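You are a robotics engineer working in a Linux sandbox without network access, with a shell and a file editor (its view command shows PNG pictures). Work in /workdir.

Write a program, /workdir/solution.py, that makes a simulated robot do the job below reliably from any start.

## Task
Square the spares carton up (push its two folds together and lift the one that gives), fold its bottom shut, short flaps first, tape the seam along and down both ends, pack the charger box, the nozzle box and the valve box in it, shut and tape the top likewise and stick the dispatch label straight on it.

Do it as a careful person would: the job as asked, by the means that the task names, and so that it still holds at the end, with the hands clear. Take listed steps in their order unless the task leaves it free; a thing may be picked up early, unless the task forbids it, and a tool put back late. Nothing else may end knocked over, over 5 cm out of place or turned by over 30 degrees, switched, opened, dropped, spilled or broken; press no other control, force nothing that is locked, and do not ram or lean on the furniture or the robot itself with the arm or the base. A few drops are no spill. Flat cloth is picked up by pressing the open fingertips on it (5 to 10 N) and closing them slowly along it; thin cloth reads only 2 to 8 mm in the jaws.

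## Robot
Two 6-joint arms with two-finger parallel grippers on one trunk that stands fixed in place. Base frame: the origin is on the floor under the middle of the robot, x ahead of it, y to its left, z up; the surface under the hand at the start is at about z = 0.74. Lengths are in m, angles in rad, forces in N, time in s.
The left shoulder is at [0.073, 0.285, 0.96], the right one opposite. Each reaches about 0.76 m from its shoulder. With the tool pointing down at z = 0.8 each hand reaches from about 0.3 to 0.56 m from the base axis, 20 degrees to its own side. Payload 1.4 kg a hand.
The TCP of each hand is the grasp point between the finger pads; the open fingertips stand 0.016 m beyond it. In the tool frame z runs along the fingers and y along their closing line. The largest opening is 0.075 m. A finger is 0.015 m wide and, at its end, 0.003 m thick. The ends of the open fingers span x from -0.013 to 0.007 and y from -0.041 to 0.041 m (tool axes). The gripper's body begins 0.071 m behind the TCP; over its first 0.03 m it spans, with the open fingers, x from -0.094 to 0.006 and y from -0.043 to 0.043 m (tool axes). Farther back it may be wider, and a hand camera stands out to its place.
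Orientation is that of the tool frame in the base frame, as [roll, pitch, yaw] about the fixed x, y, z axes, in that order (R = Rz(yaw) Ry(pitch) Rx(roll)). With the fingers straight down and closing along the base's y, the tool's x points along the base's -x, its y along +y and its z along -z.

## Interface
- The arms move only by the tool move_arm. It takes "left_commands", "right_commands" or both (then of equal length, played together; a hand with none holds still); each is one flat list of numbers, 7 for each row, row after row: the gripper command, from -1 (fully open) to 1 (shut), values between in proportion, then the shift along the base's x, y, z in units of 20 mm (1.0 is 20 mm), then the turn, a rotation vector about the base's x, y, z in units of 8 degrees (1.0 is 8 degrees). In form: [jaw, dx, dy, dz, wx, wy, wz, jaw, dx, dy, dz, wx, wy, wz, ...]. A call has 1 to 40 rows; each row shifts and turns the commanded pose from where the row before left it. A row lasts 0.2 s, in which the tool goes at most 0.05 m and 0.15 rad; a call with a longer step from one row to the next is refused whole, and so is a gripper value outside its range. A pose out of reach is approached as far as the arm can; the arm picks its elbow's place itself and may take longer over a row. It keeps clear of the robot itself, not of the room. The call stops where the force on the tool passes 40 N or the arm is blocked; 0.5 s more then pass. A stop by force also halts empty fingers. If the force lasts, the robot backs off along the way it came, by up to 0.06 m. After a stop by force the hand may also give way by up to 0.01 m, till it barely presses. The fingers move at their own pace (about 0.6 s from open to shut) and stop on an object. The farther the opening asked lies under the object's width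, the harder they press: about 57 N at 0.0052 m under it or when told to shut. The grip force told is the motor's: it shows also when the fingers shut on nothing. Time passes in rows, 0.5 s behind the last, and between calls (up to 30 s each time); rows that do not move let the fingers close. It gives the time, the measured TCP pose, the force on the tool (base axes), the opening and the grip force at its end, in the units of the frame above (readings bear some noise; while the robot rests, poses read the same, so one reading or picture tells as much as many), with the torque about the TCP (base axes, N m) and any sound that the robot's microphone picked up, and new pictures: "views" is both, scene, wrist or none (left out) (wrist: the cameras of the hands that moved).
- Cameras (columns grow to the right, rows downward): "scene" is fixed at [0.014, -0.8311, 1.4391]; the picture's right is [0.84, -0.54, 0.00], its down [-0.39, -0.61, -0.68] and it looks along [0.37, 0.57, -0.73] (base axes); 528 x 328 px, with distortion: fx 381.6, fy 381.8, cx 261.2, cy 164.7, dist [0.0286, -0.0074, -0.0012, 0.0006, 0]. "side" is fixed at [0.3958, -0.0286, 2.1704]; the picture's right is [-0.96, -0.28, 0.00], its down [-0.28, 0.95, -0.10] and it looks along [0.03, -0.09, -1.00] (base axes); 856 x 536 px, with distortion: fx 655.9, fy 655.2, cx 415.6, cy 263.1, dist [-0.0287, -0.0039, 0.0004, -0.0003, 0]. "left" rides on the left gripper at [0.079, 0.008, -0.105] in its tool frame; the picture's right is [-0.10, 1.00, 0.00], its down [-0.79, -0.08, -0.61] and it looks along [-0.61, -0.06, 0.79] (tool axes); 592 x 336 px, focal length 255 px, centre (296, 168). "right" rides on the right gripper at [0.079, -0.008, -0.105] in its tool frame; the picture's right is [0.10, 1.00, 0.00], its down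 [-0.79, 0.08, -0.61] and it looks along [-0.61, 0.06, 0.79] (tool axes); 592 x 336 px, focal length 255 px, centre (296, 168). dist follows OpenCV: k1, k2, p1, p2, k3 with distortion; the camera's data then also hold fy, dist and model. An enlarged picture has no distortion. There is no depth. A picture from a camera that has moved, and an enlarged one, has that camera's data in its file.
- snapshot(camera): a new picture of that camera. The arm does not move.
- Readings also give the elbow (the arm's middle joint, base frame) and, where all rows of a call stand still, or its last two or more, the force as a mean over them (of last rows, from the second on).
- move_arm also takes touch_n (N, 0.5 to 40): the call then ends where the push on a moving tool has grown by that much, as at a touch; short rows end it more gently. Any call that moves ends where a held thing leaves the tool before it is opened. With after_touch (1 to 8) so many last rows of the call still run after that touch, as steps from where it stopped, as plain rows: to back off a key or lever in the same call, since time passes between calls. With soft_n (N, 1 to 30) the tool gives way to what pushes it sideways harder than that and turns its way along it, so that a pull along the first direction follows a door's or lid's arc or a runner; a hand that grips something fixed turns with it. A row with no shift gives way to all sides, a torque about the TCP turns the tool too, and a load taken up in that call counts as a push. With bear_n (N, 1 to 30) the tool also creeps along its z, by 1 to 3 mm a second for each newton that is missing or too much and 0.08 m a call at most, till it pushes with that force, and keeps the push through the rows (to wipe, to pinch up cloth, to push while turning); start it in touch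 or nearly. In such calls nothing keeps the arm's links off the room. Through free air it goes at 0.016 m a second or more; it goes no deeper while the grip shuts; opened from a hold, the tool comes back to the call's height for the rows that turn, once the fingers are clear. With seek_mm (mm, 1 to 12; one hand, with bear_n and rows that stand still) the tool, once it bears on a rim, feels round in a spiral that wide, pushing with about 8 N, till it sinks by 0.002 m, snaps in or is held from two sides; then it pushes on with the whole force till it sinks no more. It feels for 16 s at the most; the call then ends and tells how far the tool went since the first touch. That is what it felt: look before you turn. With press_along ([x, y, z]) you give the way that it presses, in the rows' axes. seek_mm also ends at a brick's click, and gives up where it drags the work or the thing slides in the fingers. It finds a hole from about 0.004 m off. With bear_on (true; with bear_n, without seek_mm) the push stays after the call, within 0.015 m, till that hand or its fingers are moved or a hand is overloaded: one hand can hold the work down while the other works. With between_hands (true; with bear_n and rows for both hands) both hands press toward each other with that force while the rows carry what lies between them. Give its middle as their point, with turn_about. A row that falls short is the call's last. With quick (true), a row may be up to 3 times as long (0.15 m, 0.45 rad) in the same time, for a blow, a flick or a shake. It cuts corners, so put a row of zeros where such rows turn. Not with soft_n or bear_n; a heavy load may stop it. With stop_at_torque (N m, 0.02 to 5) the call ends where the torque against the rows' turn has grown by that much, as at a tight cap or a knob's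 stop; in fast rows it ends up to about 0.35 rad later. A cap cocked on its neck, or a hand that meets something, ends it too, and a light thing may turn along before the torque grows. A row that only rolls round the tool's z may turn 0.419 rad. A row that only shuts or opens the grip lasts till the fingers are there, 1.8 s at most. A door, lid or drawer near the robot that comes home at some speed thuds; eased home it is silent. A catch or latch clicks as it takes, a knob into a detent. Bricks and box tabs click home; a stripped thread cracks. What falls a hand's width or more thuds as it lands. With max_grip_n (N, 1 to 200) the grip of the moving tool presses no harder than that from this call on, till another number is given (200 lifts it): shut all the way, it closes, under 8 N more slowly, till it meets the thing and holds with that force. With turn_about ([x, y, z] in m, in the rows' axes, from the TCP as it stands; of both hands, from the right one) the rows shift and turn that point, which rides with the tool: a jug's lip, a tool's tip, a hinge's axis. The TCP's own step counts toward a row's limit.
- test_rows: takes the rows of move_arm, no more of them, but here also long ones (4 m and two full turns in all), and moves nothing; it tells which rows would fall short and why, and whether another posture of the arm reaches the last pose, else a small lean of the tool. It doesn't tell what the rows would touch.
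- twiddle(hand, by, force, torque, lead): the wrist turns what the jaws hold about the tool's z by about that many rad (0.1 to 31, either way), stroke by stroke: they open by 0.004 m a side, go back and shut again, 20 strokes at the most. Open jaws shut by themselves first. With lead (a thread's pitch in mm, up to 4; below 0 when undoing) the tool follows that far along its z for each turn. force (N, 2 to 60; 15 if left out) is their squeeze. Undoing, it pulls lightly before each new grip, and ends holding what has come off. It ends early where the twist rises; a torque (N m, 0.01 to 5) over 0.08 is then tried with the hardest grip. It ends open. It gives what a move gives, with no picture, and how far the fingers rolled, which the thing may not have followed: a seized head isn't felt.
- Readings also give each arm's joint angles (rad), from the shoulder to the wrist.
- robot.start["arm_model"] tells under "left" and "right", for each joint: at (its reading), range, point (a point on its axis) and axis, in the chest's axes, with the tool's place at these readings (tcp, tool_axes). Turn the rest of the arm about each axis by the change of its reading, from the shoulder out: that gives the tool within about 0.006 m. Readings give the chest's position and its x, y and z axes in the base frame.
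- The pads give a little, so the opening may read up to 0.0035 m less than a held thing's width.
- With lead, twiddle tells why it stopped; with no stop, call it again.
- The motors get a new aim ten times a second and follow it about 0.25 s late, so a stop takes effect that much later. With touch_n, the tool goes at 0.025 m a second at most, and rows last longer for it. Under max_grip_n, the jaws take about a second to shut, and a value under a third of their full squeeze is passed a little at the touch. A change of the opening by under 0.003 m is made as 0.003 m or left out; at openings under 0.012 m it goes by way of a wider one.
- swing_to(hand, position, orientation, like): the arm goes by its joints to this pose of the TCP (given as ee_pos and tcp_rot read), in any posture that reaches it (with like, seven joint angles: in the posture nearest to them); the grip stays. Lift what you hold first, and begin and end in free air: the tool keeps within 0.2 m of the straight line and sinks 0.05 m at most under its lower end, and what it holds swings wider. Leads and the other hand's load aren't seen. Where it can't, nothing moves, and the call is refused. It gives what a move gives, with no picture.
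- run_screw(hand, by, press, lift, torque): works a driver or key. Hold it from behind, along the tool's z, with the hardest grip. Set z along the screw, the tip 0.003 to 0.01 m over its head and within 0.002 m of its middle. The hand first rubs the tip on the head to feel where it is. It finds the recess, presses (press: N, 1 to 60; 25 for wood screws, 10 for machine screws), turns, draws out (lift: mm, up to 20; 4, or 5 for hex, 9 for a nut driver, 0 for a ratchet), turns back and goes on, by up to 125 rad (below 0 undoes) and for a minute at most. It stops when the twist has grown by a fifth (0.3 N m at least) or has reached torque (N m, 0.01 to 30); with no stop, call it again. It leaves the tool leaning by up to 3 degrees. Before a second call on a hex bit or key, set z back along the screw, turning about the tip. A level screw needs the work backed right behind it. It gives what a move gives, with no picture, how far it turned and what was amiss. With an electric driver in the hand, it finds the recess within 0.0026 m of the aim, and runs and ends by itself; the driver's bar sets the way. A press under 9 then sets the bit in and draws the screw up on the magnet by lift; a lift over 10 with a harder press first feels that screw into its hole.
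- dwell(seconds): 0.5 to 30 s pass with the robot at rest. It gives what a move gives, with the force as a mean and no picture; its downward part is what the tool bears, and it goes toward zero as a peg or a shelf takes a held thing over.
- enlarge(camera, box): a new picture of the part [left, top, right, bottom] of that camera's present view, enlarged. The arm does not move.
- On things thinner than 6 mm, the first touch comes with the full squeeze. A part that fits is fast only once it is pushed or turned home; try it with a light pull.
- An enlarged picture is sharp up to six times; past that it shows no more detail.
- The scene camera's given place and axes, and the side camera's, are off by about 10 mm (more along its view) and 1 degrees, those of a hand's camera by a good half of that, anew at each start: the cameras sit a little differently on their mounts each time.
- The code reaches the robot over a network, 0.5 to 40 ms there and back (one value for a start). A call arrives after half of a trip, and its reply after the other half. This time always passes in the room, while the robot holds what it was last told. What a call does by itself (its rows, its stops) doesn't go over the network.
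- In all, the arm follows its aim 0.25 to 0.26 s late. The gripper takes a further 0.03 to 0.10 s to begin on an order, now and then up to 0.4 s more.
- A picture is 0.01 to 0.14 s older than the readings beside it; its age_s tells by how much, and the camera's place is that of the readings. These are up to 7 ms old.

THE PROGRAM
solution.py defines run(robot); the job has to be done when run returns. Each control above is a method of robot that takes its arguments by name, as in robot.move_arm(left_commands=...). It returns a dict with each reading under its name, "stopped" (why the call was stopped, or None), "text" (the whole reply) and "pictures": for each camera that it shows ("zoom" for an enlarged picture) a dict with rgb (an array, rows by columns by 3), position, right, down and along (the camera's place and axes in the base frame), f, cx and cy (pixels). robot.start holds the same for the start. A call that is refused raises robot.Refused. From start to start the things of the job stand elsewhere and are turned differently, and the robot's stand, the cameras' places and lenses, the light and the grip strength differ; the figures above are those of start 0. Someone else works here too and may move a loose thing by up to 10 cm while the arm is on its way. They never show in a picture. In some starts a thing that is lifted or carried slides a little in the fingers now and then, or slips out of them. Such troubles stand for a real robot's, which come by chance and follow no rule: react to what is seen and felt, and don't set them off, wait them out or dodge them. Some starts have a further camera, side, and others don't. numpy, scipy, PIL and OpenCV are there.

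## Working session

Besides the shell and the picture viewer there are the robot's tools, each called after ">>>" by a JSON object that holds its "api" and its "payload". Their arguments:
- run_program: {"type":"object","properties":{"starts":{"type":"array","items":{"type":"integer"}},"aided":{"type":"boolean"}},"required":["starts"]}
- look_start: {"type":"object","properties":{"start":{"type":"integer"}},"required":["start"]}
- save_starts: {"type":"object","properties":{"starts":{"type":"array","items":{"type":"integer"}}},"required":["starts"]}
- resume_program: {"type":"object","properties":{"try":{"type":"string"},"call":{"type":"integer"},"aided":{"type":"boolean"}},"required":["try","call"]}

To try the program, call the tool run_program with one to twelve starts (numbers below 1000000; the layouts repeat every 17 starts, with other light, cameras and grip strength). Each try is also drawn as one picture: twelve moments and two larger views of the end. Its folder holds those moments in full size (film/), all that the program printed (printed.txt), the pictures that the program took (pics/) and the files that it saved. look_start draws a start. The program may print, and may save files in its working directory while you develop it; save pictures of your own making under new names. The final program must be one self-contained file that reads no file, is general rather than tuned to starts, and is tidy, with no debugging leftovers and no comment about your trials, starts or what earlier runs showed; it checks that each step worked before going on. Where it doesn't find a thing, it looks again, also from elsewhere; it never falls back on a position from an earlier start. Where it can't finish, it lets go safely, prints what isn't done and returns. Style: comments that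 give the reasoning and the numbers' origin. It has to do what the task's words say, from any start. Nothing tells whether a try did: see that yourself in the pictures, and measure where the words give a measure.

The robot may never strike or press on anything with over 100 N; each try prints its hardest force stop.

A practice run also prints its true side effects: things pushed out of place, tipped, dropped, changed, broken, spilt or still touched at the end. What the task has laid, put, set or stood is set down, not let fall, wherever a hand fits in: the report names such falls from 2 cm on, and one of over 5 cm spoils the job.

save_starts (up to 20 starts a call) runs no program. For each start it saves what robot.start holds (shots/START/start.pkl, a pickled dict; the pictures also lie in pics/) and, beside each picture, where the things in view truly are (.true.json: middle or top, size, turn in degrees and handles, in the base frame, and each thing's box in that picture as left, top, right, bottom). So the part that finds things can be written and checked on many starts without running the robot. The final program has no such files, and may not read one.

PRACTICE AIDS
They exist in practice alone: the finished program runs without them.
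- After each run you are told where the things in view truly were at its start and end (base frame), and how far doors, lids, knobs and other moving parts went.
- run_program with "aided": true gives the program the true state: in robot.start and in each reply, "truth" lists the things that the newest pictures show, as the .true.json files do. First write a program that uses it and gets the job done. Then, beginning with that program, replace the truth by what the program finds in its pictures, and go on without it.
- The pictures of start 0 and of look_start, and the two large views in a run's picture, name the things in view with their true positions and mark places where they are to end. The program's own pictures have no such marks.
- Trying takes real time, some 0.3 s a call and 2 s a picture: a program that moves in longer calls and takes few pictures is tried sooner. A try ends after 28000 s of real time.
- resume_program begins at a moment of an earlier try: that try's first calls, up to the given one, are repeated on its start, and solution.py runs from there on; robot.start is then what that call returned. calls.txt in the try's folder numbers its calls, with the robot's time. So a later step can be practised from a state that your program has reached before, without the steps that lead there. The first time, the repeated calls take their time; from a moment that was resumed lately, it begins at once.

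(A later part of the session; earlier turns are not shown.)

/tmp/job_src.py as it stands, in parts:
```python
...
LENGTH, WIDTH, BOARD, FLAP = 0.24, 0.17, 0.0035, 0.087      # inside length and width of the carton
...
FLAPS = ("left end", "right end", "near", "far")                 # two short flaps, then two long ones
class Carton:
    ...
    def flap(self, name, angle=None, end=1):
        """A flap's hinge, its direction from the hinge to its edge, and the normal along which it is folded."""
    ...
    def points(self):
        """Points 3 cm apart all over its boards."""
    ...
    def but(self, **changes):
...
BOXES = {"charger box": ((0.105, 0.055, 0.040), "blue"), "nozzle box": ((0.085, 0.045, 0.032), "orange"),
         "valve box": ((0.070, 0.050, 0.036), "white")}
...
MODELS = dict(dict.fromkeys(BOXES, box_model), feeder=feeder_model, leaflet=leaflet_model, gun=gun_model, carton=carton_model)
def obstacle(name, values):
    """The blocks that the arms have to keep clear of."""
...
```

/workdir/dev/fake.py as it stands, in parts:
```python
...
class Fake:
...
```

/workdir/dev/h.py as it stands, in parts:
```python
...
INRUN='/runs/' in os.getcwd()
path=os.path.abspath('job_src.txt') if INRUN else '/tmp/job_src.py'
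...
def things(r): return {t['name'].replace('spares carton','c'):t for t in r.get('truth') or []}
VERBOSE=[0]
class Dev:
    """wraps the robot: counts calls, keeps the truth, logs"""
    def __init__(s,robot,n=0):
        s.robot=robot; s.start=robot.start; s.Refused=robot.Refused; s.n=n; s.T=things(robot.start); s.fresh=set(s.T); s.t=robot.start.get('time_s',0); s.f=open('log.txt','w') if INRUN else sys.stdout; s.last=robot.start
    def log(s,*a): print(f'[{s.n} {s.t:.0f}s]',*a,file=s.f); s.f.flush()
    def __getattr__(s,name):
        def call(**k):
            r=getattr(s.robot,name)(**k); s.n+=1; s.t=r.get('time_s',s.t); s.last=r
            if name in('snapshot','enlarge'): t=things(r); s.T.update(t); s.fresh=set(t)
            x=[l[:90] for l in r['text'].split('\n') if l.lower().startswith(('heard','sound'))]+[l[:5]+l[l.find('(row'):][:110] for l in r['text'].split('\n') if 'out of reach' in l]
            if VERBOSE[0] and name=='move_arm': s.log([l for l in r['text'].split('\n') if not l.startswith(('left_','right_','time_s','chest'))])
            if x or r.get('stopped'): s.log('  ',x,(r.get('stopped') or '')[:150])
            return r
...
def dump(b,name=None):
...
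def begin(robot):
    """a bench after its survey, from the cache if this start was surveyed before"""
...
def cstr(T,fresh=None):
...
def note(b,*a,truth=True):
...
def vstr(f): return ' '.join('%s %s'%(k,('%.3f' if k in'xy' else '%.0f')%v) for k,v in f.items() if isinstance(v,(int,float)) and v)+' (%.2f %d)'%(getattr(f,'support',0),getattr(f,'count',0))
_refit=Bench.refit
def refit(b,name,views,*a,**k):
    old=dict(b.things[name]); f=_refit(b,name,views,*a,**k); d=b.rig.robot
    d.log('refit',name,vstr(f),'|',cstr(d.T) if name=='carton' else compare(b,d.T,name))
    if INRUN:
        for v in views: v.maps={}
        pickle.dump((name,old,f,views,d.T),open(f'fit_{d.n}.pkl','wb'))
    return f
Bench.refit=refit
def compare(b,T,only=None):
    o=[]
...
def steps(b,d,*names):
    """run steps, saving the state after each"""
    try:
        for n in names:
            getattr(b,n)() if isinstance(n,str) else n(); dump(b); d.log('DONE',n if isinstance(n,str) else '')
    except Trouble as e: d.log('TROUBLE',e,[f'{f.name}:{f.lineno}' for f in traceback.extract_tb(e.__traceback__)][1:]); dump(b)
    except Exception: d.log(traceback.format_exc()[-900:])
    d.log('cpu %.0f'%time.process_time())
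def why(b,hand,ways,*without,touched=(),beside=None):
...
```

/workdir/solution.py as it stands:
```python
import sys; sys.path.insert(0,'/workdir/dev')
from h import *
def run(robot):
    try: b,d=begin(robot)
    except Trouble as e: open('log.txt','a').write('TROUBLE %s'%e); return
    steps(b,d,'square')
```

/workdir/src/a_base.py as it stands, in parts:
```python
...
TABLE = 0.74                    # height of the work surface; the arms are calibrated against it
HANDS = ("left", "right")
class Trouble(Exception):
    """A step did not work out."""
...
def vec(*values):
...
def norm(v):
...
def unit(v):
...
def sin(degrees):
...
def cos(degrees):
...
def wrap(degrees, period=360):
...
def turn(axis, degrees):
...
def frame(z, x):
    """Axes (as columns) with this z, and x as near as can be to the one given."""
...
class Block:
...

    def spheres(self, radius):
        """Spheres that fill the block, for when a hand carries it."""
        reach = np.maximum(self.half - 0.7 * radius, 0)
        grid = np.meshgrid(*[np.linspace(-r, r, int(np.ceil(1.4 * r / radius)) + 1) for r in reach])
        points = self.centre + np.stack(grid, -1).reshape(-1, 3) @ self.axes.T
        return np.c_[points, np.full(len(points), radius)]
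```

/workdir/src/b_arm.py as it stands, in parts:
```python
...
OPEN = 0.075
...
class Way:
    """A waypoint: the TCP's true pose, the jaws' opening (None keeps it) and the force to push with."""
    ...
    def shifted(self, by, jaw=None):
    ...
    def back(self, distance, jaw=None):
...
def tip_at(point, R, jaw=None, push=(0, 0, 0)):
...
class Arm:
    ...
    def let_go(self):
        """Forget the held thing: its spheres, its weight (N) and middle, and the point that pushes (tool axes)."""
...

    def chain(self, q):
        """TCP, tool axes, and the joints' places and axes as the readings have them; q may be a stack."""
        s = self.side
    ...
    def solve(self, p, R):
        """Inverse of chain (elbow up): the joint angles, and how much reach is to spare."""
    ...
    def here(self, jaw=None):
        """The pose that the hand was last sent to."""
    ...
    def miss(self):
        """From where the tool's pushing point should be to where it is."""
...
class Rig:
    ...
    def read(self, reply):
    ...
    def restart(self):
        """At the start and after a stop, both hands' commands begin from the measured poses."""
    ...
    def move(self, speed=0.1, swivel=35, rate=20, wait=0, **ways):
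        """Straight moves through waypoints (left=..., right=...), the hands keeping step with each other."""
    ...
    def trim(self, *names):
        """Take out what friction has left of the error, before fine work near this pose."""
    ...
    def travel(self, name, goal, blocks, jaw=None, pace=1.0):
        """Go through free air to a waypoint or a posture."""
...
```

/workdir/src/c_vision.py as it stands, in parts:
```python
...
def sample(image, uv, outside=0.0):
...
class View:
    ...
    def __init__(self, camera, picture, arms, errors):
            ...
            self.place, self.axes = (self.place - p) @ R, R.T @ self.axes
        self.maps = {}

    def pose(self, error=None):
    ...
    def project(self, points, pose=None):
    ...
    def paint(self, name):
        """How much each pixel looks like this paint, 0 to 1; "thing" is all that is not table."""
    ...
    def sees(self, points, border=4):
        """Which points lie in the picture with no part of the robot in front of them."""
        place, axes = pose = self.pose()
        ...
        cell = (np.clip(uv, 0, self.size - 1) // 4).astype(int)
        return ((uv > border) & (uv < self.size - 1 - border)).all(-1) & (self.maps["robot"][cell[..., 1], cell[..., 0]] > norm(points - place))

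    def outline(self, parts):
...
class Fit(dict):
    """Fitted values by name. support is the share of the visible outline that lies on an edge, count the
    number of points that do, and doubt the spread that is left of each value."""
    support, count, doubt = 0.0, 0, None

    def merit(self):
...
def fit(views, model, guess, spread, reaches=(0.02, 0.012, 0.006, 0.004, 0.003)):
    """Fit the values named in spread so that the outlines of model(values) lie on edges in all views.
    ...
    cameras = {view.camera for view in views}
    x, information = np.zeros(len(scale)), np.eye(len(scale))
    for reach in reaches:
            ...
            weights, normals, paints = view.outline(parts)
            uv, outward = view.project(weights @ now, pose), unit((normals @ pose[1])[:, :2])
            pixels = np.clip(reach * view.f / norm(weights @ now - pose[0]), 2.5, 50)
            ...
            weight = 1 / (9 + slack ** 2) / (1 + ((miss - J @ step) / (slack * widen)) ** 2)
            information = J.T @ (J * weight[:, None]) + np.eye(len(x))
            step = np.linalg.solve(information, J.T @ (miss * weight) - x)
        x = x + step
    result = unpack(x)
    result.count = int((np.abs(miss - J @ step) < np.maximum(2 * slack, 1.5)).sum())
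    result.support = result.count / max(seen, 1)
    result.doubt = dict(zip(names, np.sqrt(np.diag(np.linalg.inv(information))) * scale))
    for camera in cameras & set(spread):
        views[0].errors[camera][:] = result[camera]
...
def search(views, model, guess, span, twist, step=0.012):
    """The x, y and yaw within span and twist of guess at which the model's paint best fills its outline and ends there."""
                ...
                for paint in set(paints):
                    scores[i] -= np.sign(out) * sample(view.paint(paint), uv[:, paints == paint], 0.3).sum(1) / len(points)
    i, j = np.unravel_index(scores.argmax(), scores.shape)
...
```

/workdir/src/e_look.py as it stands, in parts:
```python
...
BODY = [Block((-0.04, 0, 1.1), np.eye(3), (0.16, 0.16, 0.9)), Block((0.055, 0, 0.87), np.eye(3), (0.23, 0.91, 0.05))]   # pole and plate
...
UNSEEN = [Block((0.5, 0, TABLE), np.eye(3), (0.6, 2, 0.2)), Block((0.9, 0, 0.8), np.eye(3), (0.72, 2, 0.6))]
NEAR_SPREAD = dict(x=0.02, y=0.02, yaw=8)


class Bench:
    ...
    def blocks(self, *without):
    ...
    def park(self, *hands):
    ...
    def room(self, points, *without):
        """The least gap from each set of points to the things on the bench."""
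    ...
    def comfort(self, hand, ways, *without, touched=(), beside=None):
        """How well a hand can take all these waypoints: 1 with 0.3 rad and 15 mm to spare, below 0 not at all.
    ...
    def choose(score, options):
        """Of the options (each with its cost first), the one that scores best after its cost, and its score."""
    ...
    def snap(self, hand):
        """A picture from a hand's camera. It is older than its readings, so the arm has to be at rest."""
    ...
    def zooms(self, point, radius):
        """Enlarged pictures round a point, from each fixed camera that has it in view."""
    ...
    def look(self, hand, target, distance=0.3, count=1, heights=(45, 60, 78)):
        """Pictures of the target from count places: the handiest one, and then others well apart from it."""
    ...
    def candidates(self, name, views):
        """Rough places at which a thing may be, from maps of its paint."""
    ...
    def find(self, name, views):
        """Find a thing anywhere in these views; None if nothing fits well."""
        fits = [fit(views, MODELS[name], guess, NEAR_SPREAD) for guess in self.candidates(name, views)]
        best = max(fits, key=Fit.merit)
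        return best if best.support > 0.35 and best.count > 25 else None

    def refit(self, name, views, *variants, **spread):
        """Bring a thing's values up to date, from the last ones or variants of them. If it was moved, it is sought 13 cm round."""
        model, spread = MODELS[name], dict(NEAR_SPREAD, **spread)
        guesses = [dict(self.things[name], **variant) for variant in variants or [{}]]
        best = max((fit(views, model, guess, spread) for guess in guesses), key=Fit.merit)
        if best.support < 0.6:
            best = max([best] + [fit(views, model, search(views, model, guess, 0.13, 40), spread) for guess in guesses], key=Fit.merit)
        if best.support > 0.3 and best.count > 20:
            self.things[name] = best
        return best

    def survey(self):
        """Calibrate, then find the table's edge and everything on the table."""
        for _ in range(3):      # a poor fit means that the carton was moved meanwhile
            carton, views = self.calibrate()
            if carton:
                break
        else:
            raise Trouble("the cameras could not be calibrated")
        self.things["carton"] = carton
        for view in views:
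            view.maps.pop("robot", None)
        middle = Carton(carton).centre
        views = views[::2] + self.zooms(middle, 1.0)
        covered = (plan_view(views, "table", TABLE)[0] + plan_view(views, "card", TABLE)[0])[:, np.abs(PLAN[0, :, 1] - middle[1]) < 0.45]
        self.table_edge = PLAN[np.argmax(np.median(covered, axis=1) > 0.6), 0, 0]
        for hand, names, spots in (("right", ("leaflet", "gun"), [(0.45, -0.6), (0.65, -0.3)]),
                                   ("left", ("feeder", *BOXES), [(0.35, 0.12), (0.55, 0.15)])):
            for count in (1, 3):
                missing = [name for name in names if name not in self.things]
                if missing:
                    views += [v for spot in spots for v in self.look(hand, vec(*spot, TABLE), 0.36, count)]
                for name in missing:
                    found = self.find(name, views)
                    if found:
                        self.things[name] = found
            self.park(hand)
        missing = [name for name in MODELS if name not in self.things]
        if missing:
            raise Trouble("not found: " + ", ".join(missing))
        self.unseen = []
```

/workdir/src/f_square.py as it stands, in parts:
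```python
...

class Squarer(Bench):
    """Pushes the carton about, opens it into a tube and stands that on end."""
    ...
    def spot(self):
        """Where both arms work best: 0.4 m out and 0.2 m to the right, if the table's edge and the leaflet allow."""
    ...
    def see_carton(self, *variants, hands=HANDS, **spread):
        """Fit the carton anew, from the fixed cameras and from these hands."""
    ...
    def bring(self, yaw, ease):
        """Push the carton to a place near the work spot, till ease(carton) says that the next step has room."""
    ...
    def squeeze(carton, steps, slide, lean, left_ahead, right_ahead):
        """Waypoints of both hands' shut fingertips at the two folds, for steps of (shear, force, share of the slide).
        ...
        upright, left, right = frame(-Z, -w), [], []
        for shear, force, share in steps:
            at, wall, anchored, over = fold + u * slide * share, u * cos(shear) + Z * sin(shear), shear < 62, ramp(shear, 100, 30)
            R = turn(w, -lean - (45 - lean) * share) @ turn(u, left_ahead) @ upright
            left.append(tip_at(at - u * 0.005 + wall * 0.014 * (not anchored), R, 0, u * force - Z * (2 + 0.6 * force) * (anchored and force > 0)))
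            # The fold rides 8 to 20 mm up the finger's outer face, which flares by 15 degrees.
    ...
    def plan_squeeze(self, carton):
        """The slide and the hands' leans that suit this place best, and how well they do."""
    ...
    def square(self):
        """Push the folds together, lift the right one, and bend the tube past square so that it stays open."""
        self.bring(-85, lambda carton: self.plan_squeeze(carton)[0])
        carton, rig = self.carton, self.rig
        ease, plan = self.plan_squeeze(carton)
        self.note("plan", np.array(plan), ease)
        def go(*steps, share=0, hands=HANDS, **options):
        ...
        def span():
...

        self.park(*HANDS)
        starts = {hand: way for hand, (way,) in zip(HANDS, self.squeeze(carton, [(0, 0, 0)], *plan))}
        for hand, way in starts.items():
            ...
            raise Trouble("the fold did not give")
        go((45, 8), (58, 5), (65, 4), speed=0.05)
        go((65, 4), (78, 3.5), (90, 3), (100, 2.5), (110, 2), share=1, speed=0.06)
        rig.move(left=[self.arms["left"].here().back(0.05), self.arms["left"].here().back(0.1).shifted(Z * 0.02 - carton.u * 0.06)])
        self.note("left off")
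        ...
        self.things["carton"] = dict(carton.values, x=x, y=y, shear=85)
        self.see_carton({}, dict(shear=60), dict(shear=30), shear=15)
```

View /workdir/pics/a.png

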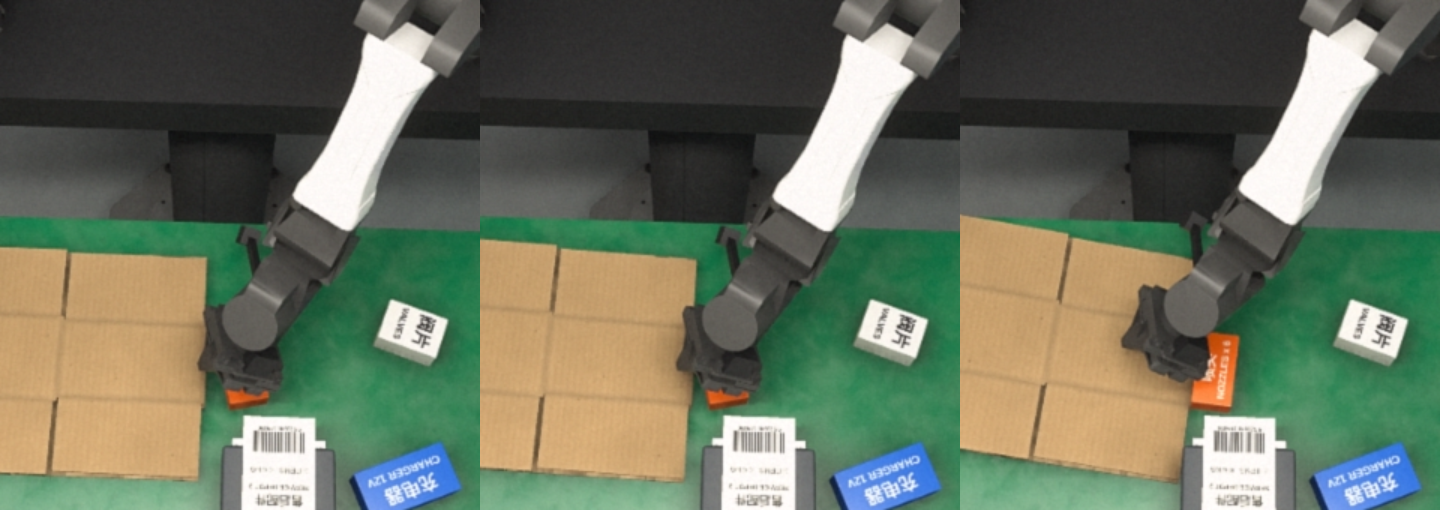

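```bash
cd /workdir; python3 - <<'E'
s=open('src/a_base.py').read()
s=s.replace('''    def spheres(self, radius):
''','''    def hides(self, eye, points):
        """Which points lie behind the block, seen from the eye."""
        start, rays = (eye - self.centre) @ self.axes, (points - eye) @ self.axes + 1e-9
        a, b = (-self.half - start) / rays, (self.half - start) / rays
        return np.maximum(np.minimum(a, b).max(-1), 0) < np.minimum(np.maximum(a, b).min(-1), 0.98)

    def spheres(self, radius):
''')
open('src/a_base.py','w').write(s)

s=open('src/c_vision.py').read()
s=s.replace("        self.maps = {}\n","        self.maps, self.screens = {}, []        # screens: the other things, which may hide what is sought\n")
s=s.replace('''        return ((uv > border) & (uv < self.size - 1 - border)).all(-1) & (self.maps["robot"][cell[..., 1], cell[..., 0]] > norm(points - place))
''','''        seen = ((uv > border) & (uv < self.size - 1 - border)).all(-1) & (self.maps["robot"][cell[..., 1], cell[..., 0]] > norm(points - place))
        return seen & ~np.any([block.hides(place, points) for block in self.screens], axis=0)
''')
s=s.replace('''"""Which points lie in the picture with no part of the robot in front of them."""''','''"""Which points lie in the picture with nothing in front of them."""''')
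s=s.replace('''    """Fitted values by name. support is the share of the visible outline that lies on an edge, count the
    number of points that do, and doubt the spread that is left of each value."""
    support, count, doubt = 0.0, 0, None
''','''    """Fitted values by name. Of the outline's points, seen are in view and count lie on an edge; support is their share."""
    support, count, seen = 0.0, 0, 0
''')
s=s.replace('''    result.support = result.count / max(seen, 1)
    result.doubt = dict(zip(names, np.sqrt(np.diag(np.linalg.inv(information))) * scale))
''','''    result.support, result.seen = result.count / max(seen, 1), seen
''')
s=s.replace("x, information = np.zeros(len(scale)), np.eye(len(scale))","x = np.zeros(len(scale))")
s=s.replace('''            information = J.T @ (J * weight[:, None]) + np.eye(len(x))
            step = np.linalg.solve(information, J.T @ (miss * weight) - x)
''','''            step = np.linalg.solve(J.T @ (J * weight[:, None]) + np.eye(len(x)), J.T @ (miss * weight) - x)
''')
s=s.replace("uv, outward = view.project(weights @ now, pose), unit((normals @ pose[1])[:, :2])","uv, outward = view.project(weights @ now, pose), unit((normals @ pose[1])[:, :2])")
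s=s.replace("scores[i] -= np.sign(out) * sample(view.paint(paint), uv[:, paints == paint], 0.3).sum(1) / len(points)","scores[i] -= np.sign(out) * sample(view.paint(paint), uv[:, paints == paint], 0.3).sum(1) / max(len(points), 20)")
open('src/c_vision.py','w').write(s)

s=open('src/e_look.py').read()
i=s.index("    def refit(self"); j=s.index("    def survey(self")
s=s[:i]+'''    def refit(self, name, views, *variants, **spread):
        """Bring a thing's values up to date, from the last ones or variants of them. If it was moved, it is sought 13 cm round.
        Gives whether it was found."""
        model, spread = MODELS[name], dict(NEAR_SPREAD, **spread)
        guesses = [dict(self.things[name], **variant) for variant in variants or [{}]]
        for view in views:
            view.screens = self.blocks(name)
        best = max((fit(views, model, guess, spread) for guess in guesses), key=Fit.merit)
        if best.support < 0.6 and best.seen > 20:
            best = max([best] + [fit(views, model, search(views, model, guess, 0.13, 40), spread) for guess in guesses], key=Fit.merit)
        if best.support > 0.4 and best.count > 20:
            self.things[name] = best
        return self.things[name] is best

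    def centre(self, name):
        return np.mean([block.centre for block in obstacle(name, self.things[name])], axis=0)

    def glance(self, target, *hands):
        """A last look before a touch, from where the hands are: has somebody moved the target or a thing near it?
        Small changes of the target are taken over."""
        views = [self.snap(hand) for hand in hands] + self.zooms(self.centre(target), 0.3)
        near = [name for name in self.things if name in LOOSE and norm(self.centre(name) - self.centre(target)) < 0.45]
        for name in dict.fromkeys([target] + near):
            before = self.things[name]
            self.refit(name, views)
            after, self.things[name] = self.things[name], self.things[name] if name == target else before
            if np.hypot(after["x"] - before["x"], after["y"] - before["y"]) > 0.015 or abs(after["yaw"] - before["yaw"]) > 12:
                self.things[name] = after
                raise Trouble(f"the {name} was moved")

    def refresh(self, *names):
        """Look for these things anew, each with the hand on its side."""
        for hand in HANDS:
            own = [name for name in names if (name == "gun") == (hand == "right")]
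            for count in (2, 3):
                if own:
                    middle = np.mean([self.centre(name) for name in own], axis=0)
                    views = self.look(hand, middle, 0.32, count) + self.zooms(middle, 0.3)
                    own = [name for name in own if not self.refit(name, views)]
            for name in own:
                self.things[name] = self.find(name, views) or self.things[name]

    def back_off(self):
        """After a mishap: both hands let go, draw back along their fingers and park."""
        for hand, arm in self.arms.items():
            with suppress(Trouble):
                self.rig.restart()
                self.rig.grip(hand, OPEN if arm.holds() else arm.jaw)
                arm.let_go()
                self.rig.move(speed=0.06, **{hand: arm.here().back(0.04).shifted(Z * 0.015)})
        for hand in HANDS * 2:
            with suppress(Trouble):
                self.park(hand)

'''+s[j:]
s=s.replace("NEAR_SPREAD = dict(x=0.02, y=0.02, yaw=8)\n","NEAR_SPREAD = dict(x=0.02, y=0.02, yaw=8)\nLOOSE = (\"gun\", *BOXES)\n")
s=s.replace('''        fits = [fit(views, MODELS[name], guess, NEAR_SPREAD) for guess in self.candidates(name, views)]
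''','''        for view in views:
            view.screens = BODY
        fits = [fit(views, MODELS[name], guess, NEAR_SPREAD) for guess in self.candidates(name, views)]
''')
open('src/e_look.py','w').write(s)
s=open('src/a_base.py').read()
s="from contextlib import suppress\n\n"+s
open('src/a_base.py','w').write(s)
s=open('src/b_arm.py').read()
s=s.replace('''    def chain(self, q):
''','''    def holds(self):
        return self.width > self.jaw + 0.0012

    def chain(self, q):
''')
open('src/b_arm.py','w').write(s)

s=open('dev/h.py').read()
i=s.index("def refit(b"); j=s.index("Bench.refit=refit")
s=s[:i]+'''def refit(b,name,views,*a,**k):
    old=b.things[name]; ok=_refit(b,name,views,*a,**k); f=b.things[name]; d=b.rig.robot; who=sys._getframe(1).f_code.co_name
    if who=='glance' and (name!=sys._getframe(1).f_locals['target']) and np.hypot(f['x']-old['x'],f['y']-old['y'])<.008: return ok
    d.log(who,name,vstr(f) if ok else 'NOT FOUND','|',cstr(d.T,d.fresh) if name=='carton' else compare(b,d.T,name))
    if INRUN:
        for v in views: v.maps={}
        pickle.dump((name,old,f,views,d.T),open(f'fit_{d.n}{name[0]}.pkl','wb'))
    return ok
'''+s[j:]
s=s.replace("""    except Trouble as e: d.log('TROUBLE'""","""    except Trouble as e: d.log('FAILED'""")
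s+='''
_init=Trouble.__init__
def tinit(s,*a):
    _init(s,*a)
    if DEV: DEV[-1].log('trouble:',str(a[0])[:110],[f'{f.name}:{f.lineno}' for f in traceback.extract_stack()[:-1] if 'job_src' in f.filename][-4:])
Trouble.__init__=tinit
'''
s=s.replace("VERBOSE=[0]\n","VERBOSE=[0]; DEV=[]\n").replace("s.last=robot.start\n","s.last=robot.start; DEV.append(s)\n")
s=s.replace("d.log('FAILED',e,[f'{f.name}:{f.lineno}' for f in traceback.extract_tb(e.__traceback__)][1:])","d.log('FAILED')")
s=s.replace("""if x or r.get('stopped'): s.log('  ',x,(r.get('stopped') or '')[:150])""","""if x: s.log('  ',x)""")
open('dev/h.py','w').write(s)

s=open('src/f_square.py').read()
s=s.replace('''        for shear, force, share in steps:
            at, wall''','''        for shear, force, share in steps:
            shear = max(shear, carton.shear * (share == 0))
            at, wall''')
s=s.replace("left.append(tip_at(at - u * 0.005 + wall * 0.014 * (not anchored)","left.append(tip_at(at - u * (0.005 + 0.008 * (force == 0)) + wall * 0.028 * (not anchored)")
s=s.replace("""        self.bring(-85, lambda carton: self.plan_squeeze(carton)[0])
        carton, rig = self.carton, self.rig
""","""        self.bring(-85, lambda carton: self.plan_squeeze(carton)[0])
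        carton, rig, left = self.carton, self.rig, self.arms["left"]
""")
i=s.index("        self.park(*HANDS)\n        starts"); j=s.index("        go((45, 8)")
s=s[:i]+'''        def starts(height):
            return {hand: way.shifted(Z * height) for hand, (way,) in zip(HANDS, self.squeeze(carton, [(0, 0, 0)], *plan))}

        self.park(*HANDS)
        for hand, way in starts(0.04).items():
            self.travel(hand, way)
        self.glance("carton", *HANDS)
        carton = self.carton
        rig.move(speed=0.06, **starts(0.005))
        rig.trim(*HANDS)
        go((0, 2), (0, 5), speed=0.03)
        if left.miss()[2] > 0.006:
            raise Trouble("the left fingertip did not get down to the table")
        if carton.shear < 12:
            go((15, 12), speed=0.03, wait=0.4)
            flat = span()
            # The creases give at 15 to 20 N. The soft wrists bear that only briefly, so it comes as a short push.
            for force in (26, 29, 32):
                go((15, 15), (15, force), (15, force), (18, 15), (24, 14), (30, 12), rate=60, wait=0.4)
                if span() < flat - 0.006:
                    break
                go((15, 12), speed=0.04)
            # With the fold up by 30 degrees, the fingertips are about 12 mm nearer to each other.
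            if not 0.006 < flat - span() < 0.03:
                raise Trouble("the fold did not give")
'''+s[j:]
s=s.replace('''rig.move(left=[self.arms["left"].here().back(0.05), self.arms["left"].here().back(0.1).shifted(Z * 0.02 - carton.u * 0.06)])''','''rig.move(left=[left.here().back(0.05), left.here().back(0.1).shifted(Z * 0.02 - carton.u * 0.03)])''')
s=s.replace('''        self.see_carton({}, dict(shear=60), dict(shear=30), shear=15)
''','''        self.see_carton({}, dict(shear=60), dict(shear=30), shear=15)
        if self.carton.shear < 70:
            raise Trouble("the tube did not stay open")

    @staticmethod
    def rearing(carton, goal, angles, along, slant, side, lead):
        """The left hand's waypoints for taking the tube by its upper flap and rolling it onto its far end at goal.

        The fingers lie slanted on the flap, so that the roll is mostly one of the wrist. The hand starts lead degrees
        ahead of the tube. Lifted by 15 mm, the tube's far edge only drags on the table."""
        hinge, out, _ = carton.flap("far", 0)
        grip = (hinge + out * (FLAP - 0.019) + carton.u * along - carton.centre) @ carton.axes
        tool = frame(vec(sin(slant), 0, -cos(slant)), side * vec(cos(slant), 0, sin(slant)))
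        ways = []
        for angle, lift in angles:
            share = angle / 90
            level = turn(Z, carton.yaw + share * wrap(goal.yaw - carton.yaw))
            centre = carton.centre + share * (goal.centre - carton.centre)
            centre[2] = TABLE + lift + (goal.centre[2] - TABLE) * sin(angle) + (carton.centre[2] - TABLE) * cos(angle)
            ways.append(Way(centre + level @ turn(X, 90 - angle) @ grip, level @ turn(X, (90 - angle) * (1 - lead / 90)) @ tool, 0))
        return ways

    def plan_rearing(self, carton):
        """The place to stand the tube at and the grip that suit it best, and how well they do."""
        x, y = self.spot()
        goals = [(abs(dx) * 4 + abs(dy) * 4 + abs(twist) / 50, carton.but(x=x + dx, y=y + dy, yaw=WORK_YAW + twist, rests="flaps"))
                 for dx in (-0.02, 0, 0.02, 0.04) for dy in (-0.06, -0.03, 0) for twist in (-10, 0)]
        (goal,), _ = self.choose(lambda goal: min(1, self.room(goal.points(), "carton") / 0.03), goals)

        def score(*grip):
            ways = self.rearing(carton, goal, [(a, 0.015) for a in range(0, 91, 15)], *grip)
            return self.comfort("left", [ways[0].shifted(-carton.w * 0.045, 0.05)] + ways, "carton")

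        grip, ease = self.choose(score, [(abs(along + 0.04) * 3 + abs(slant - 58) / 100 + lead / 100, along, slant, side, lead)
                                         for along in (-0.04, -0.07) for slant in (45, 58, 70) for side in (-1, 1) for lead in (12, 25)])
        return ease, goal, grip

    def stand_up(self):
        """Stand the open tube on its far end."""
        self.bring(-80, lambda carton: self.plan_rearing(carton)[0])
        rig, left = self.rig, self.arms["left"]
        ease, goal, grip = self.plan_rearing(self.carton)
        self.note("plan", np.array(grip), ease, goal.centre)
        self.park("right")
        self.travel("left", self.rearing(self.carton, goal, [(0, 0)], *grip)[0].shifted(-self.carton.w * 0.045, 0.05))
        self.glance("carton", "left")
        carton = self.carton
        rig.move(speed=0.06, left=self.rearing(carton, goal, [(0, 0)], *grip)[0].shifted(0, 0.05))
        self.note("grip", rig.grip("left", 0))
        if not left.holds():
            raise Trouble("the flap was missed")
        rig.move(speed=0.08, swivel=23, left=self.rearing(carton, goal, [(a, 0.015) for a in range(5, 91, 5)], *grip))
        self.note("up", left.width)
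        rig.move(speed=0.04, left=self.rearing(carton, goal, [(90, 0)], *grip))
        self.things["carton"] = goal.values
        rig.grip("left", 0.045)
        rig.move(speed=0.08, left=left.here().back(0.06).shifted(Z * 0.02))
        self.see_carton(shear=10, **dict.fromkeys(FLAPS, 8))
''')
s=s.replace("class Squarer(Bench):","WORK_YAW = -62          # with the seam at this bearing, the right arm can take the gun over both ends\n\n\nclass Squarer(Bench):")
open('src/f_square.py','w').write(s)
E
cat > /tmp/t.py <<'E'
import sys; sys.path.insert(0,'/workdir/dev')
from fake import *
for n,(x,y,yaw) in ((0,(.36,-.33,-82)),(9,(.5,-.3,-89)),(10,(.44,-.23,-90)),(12,(.42,-.26,-65)),(13,(.41,-.2,-78))):
    f=Fake(n); b,d=begin(f); b.things['carton']=dict(b.things['carton'],x=x,y=y,yaw=yaw,shear=85)
    e,g,p=b.plan_rearing(b.carton); print(n,e,p,g.centre,g.yaw)
    ways=b.rearing(b.carton,g,[(a,.015) for a in (0,30,60,90)],*p); print(why(b,'left',[ways[0].shifted(-b.carton.w*.045,.05)]+ways,'carton'))
E
python3 /tmp/t.py
```

```text
0 -1.0757320133086565 [-0.07, 70, -1, 25] [ 0.4   -0.26   0.877] -62
J4 0.77 body -16 | J4 0.75 body -5 | J5 1.12 body 39 | J5 1.24 body 80 | J5 1.01 body 114
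9 1 [-0.04, 58, -1, 12] [ 0.434 -0.2    0.877] -62
J4 0.63 body 29 | J4 0.67 body 47 | J5 1.14 body 69 | J3 0.88 body 98 | J5 0.97 self 107
10 1 [-0.04, 58, -1, 25] [ 0.4   -0.2    0.877] -62
J4 0.66 body 15 | J4 0.69 body 35 | J5 1.20 body 68 | J3 1.10 body 94 | J5 1.01 self 109
12 -0.3433902087293661 [-0.04, 70, -1, 25] [ 0.4   -0.2    0.877] -62
J5 0.67 body -5 | J5 0.75 body 13 | J5 0.97 body 49 | J5 1.28 body 93 | J5 0.96 self 115
13 -0.006265762152365961 [-0.04, 58, -1, 25] [ 0.4   -0.2    0.877] -62
J5 0.70 body 0 | J4 0.72 body 16 | J5 0.99 body 55 | J4 1.21 body 93 | J5 1.00 self 109
```

```bash
cd /workdir; python3 - <<'E'
s=open('src/f_square.py').read()
i=s.index("    @staticmethod\n    def rearing"); j=s.index("    def plan_rearing")
s=s[:i]+'''    @staticmethod
    def rearing(carton, goal, along, slant, lead):
        """The left hand's waypoints for taking the tube by its upper flap and rolling it onto its far end at goal:
        two that bring the open fingers round the flap, and those from the grip to the set-down.

        The fingers lie slanted on the flap, so that the roll is mostly one of the wrist. To keep the hand above the
        robot's plate, the flap is first bent up by lead degrees. Lifted by 15 mm, the far end only drags on the table."""
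        tool = frame(vec(sin(slant), 0, -cos(slant)), -vec(cos(slant), 0, sin(slant)))

        def way(angle, lift, jaw, bent=1):
            share = angle / 90
            hinge, out, _ = carton.flap("far", -lead * (1 - share) * bent)
            grip = (hinge + out * (FLAP - 0.019) + carton.u * along - carton.centre) @ carton.axes
            level = turn(Z, carton.yaw + share * wrap(goal.yaw - carton.yaw))
            centre = carton.centre + share * (goal.centre - carton.centre)
            centre[2] = TABLE + lift + (goal.centre[2] - TABLE) * sin(angle) + (carton.centre[2] - TABLE) * cos(angle)
            return Way(centre + level @ turn(X, 90 - angle) @ grip, level @ turn(X, (90 - lead) * (1 - share)) @ tool, jaw)

        around = way(0, 0, 0.05, 0)
        return [around.shifted(0.04 * turn(carton.u, -lead / 2) @ -carton.w), around, way(0, 0, 0.03)] \\
            + [way(angle, 0.015, 0) for angle in range(10, 91, 10)] + [way(90, 0, 0)]

'''+s[j:]
i=s.index("        def score(*grip):"); j=s.index("    def stand_up")
s=s[:i]+'''        grips = [(abs(along + 0.04) * 3 + abs(slant - 58) / 100 + lead / 100, along, slant, lead)
                 for along in (-0.04, -0.07) for slant in (45, 58, 70) for lead in (12, 25, 38)]
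        grip, ease = self.choose(lambda *grip: self.comfort("left", self.rearing(carton, goal, *grip), "carton"), grips)
        return ease, goal, grip

'''+s[j:]
i=s.index("        self.travel(\"left\", self.rearing"); j=s.index("        self.things[\"carton\"] = goal.values")
s=s[:i]+'''        self.travel("left", self.rearing(self.carton, goal, *grip)[0])
        self.glance("carton", "left")
        ways = self.rearing(self.carton, goal, *grip)
        rig.move(speed=0.06, left=ways[:3])
        self.note("grip", rig.grip("left", 0))
        if not left.holds():
            raise Trouble("the flap was missed")
        rig.move(speed=0.08, swivel=23, left=ways[3:-1])
        self.note("up", left.width)
        rig.move(speed=0.04, left=ways[-1])
'''+s[j:]
open('src/f_square.py','w').write(s)
E
cat > /tmp/t.py <<'E'
import sys; sys.path.insert(0,'/workdir/dev')
from fake import *
for n,(x,y,yaw) in ((0,(.36,-.33,-82)),(9,(.5,-.3,-89)),(10,(.44,-.23,-90)),(12,(.42,-.26,-65)),(13,(.41,-.2,-78))):
    f=Fake(n); b,d=begin(f); b.things['carton']=dict(b.things['carton'],x=x,y=y,yaw=yaw,shear=85)
    e,g,p=b.plan_rearing(b.carton); print(n,e,p,g.centre,g.yaw)
    ways=b.rearing(b.carton,g,*p); print(why(b,'left',ways[:3]+ways[4::4],'carton'))
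E
python3 /tmp/t.py
```

```text
0 -0.49632678898387816 [-0.07, 70, 38] [ 0.4   -0.26   0.877] -62
J4 0.89 body -7 | J4 0.85 body -7 | J4 0.98 body 16 | J5 1.18 body 40 | J5 1.17 body 87 | J5 1.01 body 114
9 0.9293749720771998 [-0.04, 58, 12] [ 0.434 -0.2    0.877] -62
J4 0.60 body 20 | J4 0.63 body 36 | J4 0.67 body 48 | J6 1.04 body 64 | J3 0.85 reach 0.028 body 99 | J5 0.97 self 109
10 1 [-0.04, 58, 38] [ 0.4   -0.2    0.877] -62
J4 0.89 body 36 | J4 0.86 body 47 | J4 1.02 body 62 | J6 1.25 body 74 | J3 0.98 body 101 | J5 1.01 self 110
12 0.13242425149544806 [-0.04, 70, 38] [ 0.4   -0.2    0.877] -62
J5 0.75 body 1 | J5 0.82 body 17 | J5 0.84 body 24 | J5 0.99 body 50 | J5 1.23 body 101 | J5 0.96 self 116
13 0.7136809581748675 [-0.04, 58, 38] [ 0.4   -0.2    0.877] -62
J5 0.82 body 10 | J4 0.89 body 21 | J5 0.94 body 36 | J5 1.06 body 58 | J3 1.13 body 98 | J5 1.01 self 110
```

```bash
cd /workdir; cat runs/027_start10/solution.py; echo ------; cat runs/029_start10/solution.py | tail -12; echo -----; cat runs/036_start10/solution.py
```

```text
import sys; sys.path.insert(0,'/workdir/dev')
from rig2 import *
def run(robot):
    g=Rig2(robot,10,'/workdir/runs/026_start10/state_131.pkl')
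    c=A(.428,-.2015); yaw=-64; hz=.924; H=('left','right'); u,w=axes(yaw)
    R={'left':fR('left',yaw,36,5,10),'right':fR('right',yaw,25,20,55)}
    def P(h,phi,F=0):
        i=u if h=='left' else -u
        return (*tipose(shortpt(h,c,yaw,hz,phi,0.06,0),R[h]),1,F*(i*np.cos(D(phi))-Z*np.sin(D(phi))))
    g.move(**{h:P(h,40) for h in H})
    g.move(**{h:[P(h,p,np.interp(p,(55,110),(0,5))) for p in range(50,141,10)] for h in H},v=0.06)
    g.shot('140',A(*c,.95))
    g.move(**{h:P(h,145,9) for h in H},v=0.06); cstate(g)
    g.call('dwell',seconds=5); cstate(g)
    g.move(**{h:[P(h,p) for p in (130,100,80,60)] for h in H},v=0.06); cstate(g)
    g.move(**{h:(g.des[h][0]-R[h][:,2]*0.08,None) for h in H},v=0.1); cstate(g)
    g.call('dwell',seconds=10)
    g.shot('end',A(*c,.95))
------
import sys; sys.path.insert(0,'/workdir/dev')
from rig2 import *
def run(robot):
    g=Rig2(robot,10,'/workdir/runs/027_start10/state_141.pkl')
    c=A(.429,-.2); yaw=-64; hz=.928; u,w=axes(yaw)
    g.move(left=(g.des['left'][0]-u*0.08+Z*0.04,None),right=(g.des['right'][0]+u*0.1,lR(yaw,125,42)),quiet=True)
    g.move(left=(g.des['left'][0]+Z*0.06,lR(yaw,10,58)),right=(g.des['right'][0]-w*0.13,None),quiet=True)
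    foldlong(g,c,yaw,hz,True)
    g.shot('end',A(*c,.95))
-----
import sys; sys.path.insert(0,'/workdir/dev')
from rig2 import *
def run(robot):
    g=Rig2(robot,10,'/workdir/runs/032_start10/state_180.pkl')
    c=A(.430,-.198); yaw=-64; hz=.928; u,w=axes(yaw); lead=-u; top=A(*c,.93)
    g.bias['right']*=0
    def P(s,dz,lam,F=None): return (*guntool(g,top+lead*s+Z*dz,gunR(lead,lam)),1,np.zeros(3) if F is None else F)
    def Lh(du,F,up=0): return (*tipose(top+u*du+Z*(0.006+up),lR(yaw,8,50)),jawfor(0.04),-Z*F)
    def sh(n,s=0): g.shot(n,top+lead*s,.13); regrip(g); tshow(g,c,yaw,n)
    def st(n): cstate(g); regrip(g); tshow(g,c,yaw,n)
    st('start')
    g.move(left=[Lh(.04,1,.008),Lh(-.06,1,.008),Lh(-.06,9)],v=0.05,quiet=True)
    g.move(right=P(-.16,-0.05,-12),v=0.08,quiet=True); st('pre')
    g.move(right=[P(-.138,-.05,-12),P(-.1355,-.05,-12,lead*5)],v=0.03,hold=2,quiet=True); st('press')
    g.move(right=P(-.1355,-.025,-8,lead*4+Z),v=0.03,quiet=True); st('up')
    g.move(right=[P(-.1355,-.008,-2,lead*3+Z),P(-.133,.008,2,lead*2+Z),P(-.12,.012,5,lead*1-Z*2),P(-.10,.012,8,lead*1-Z*5)],v=0.03,quiet=True); sh('corner',-.05)
    g.move(right=P(-.03,.012,8,-Z*6+lead),v=0.04,quiet=True); sh('roll',-.05)
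    g.move(left=[Lh(-.06,0,.02),Lh(-.25,0,.05)],v=0.1,quiet=True); g.park('left'); st('away')
    g.move(right=P(.06,.012,50,-Z*6+lead),v=0.04,w=.4,quiet=True); sh('roll2',.05)
    g.move(right=P(.11,.012,70,-Z*3+lead),v=0.04,w=.4,quiet=True); st('edge')
    g.move(right=[P(.13,.014,75),P(.145,.005,80),P(.14,-.015,80)],v=0.03,w=.4,quiet=True); sh('beyond',.1)
    g.move(right=[P(.1355,-.02,80,-lead*2),P(.1355,-.06,80,-lead*3-Z)],v=0.03,w=.4,quiet=True); sh('wall',.1)
    for lam in (65,55,45):
        g.move(right=P(.1355,-.065,lam,-lead*3-Z*1),v=0.03,w=.3,quiet=True); sh('cut%d'%lam,.1)
    g.move(right=P(.2,-.03,45),v=0.05,quiet=True); sh('off',.1)
```

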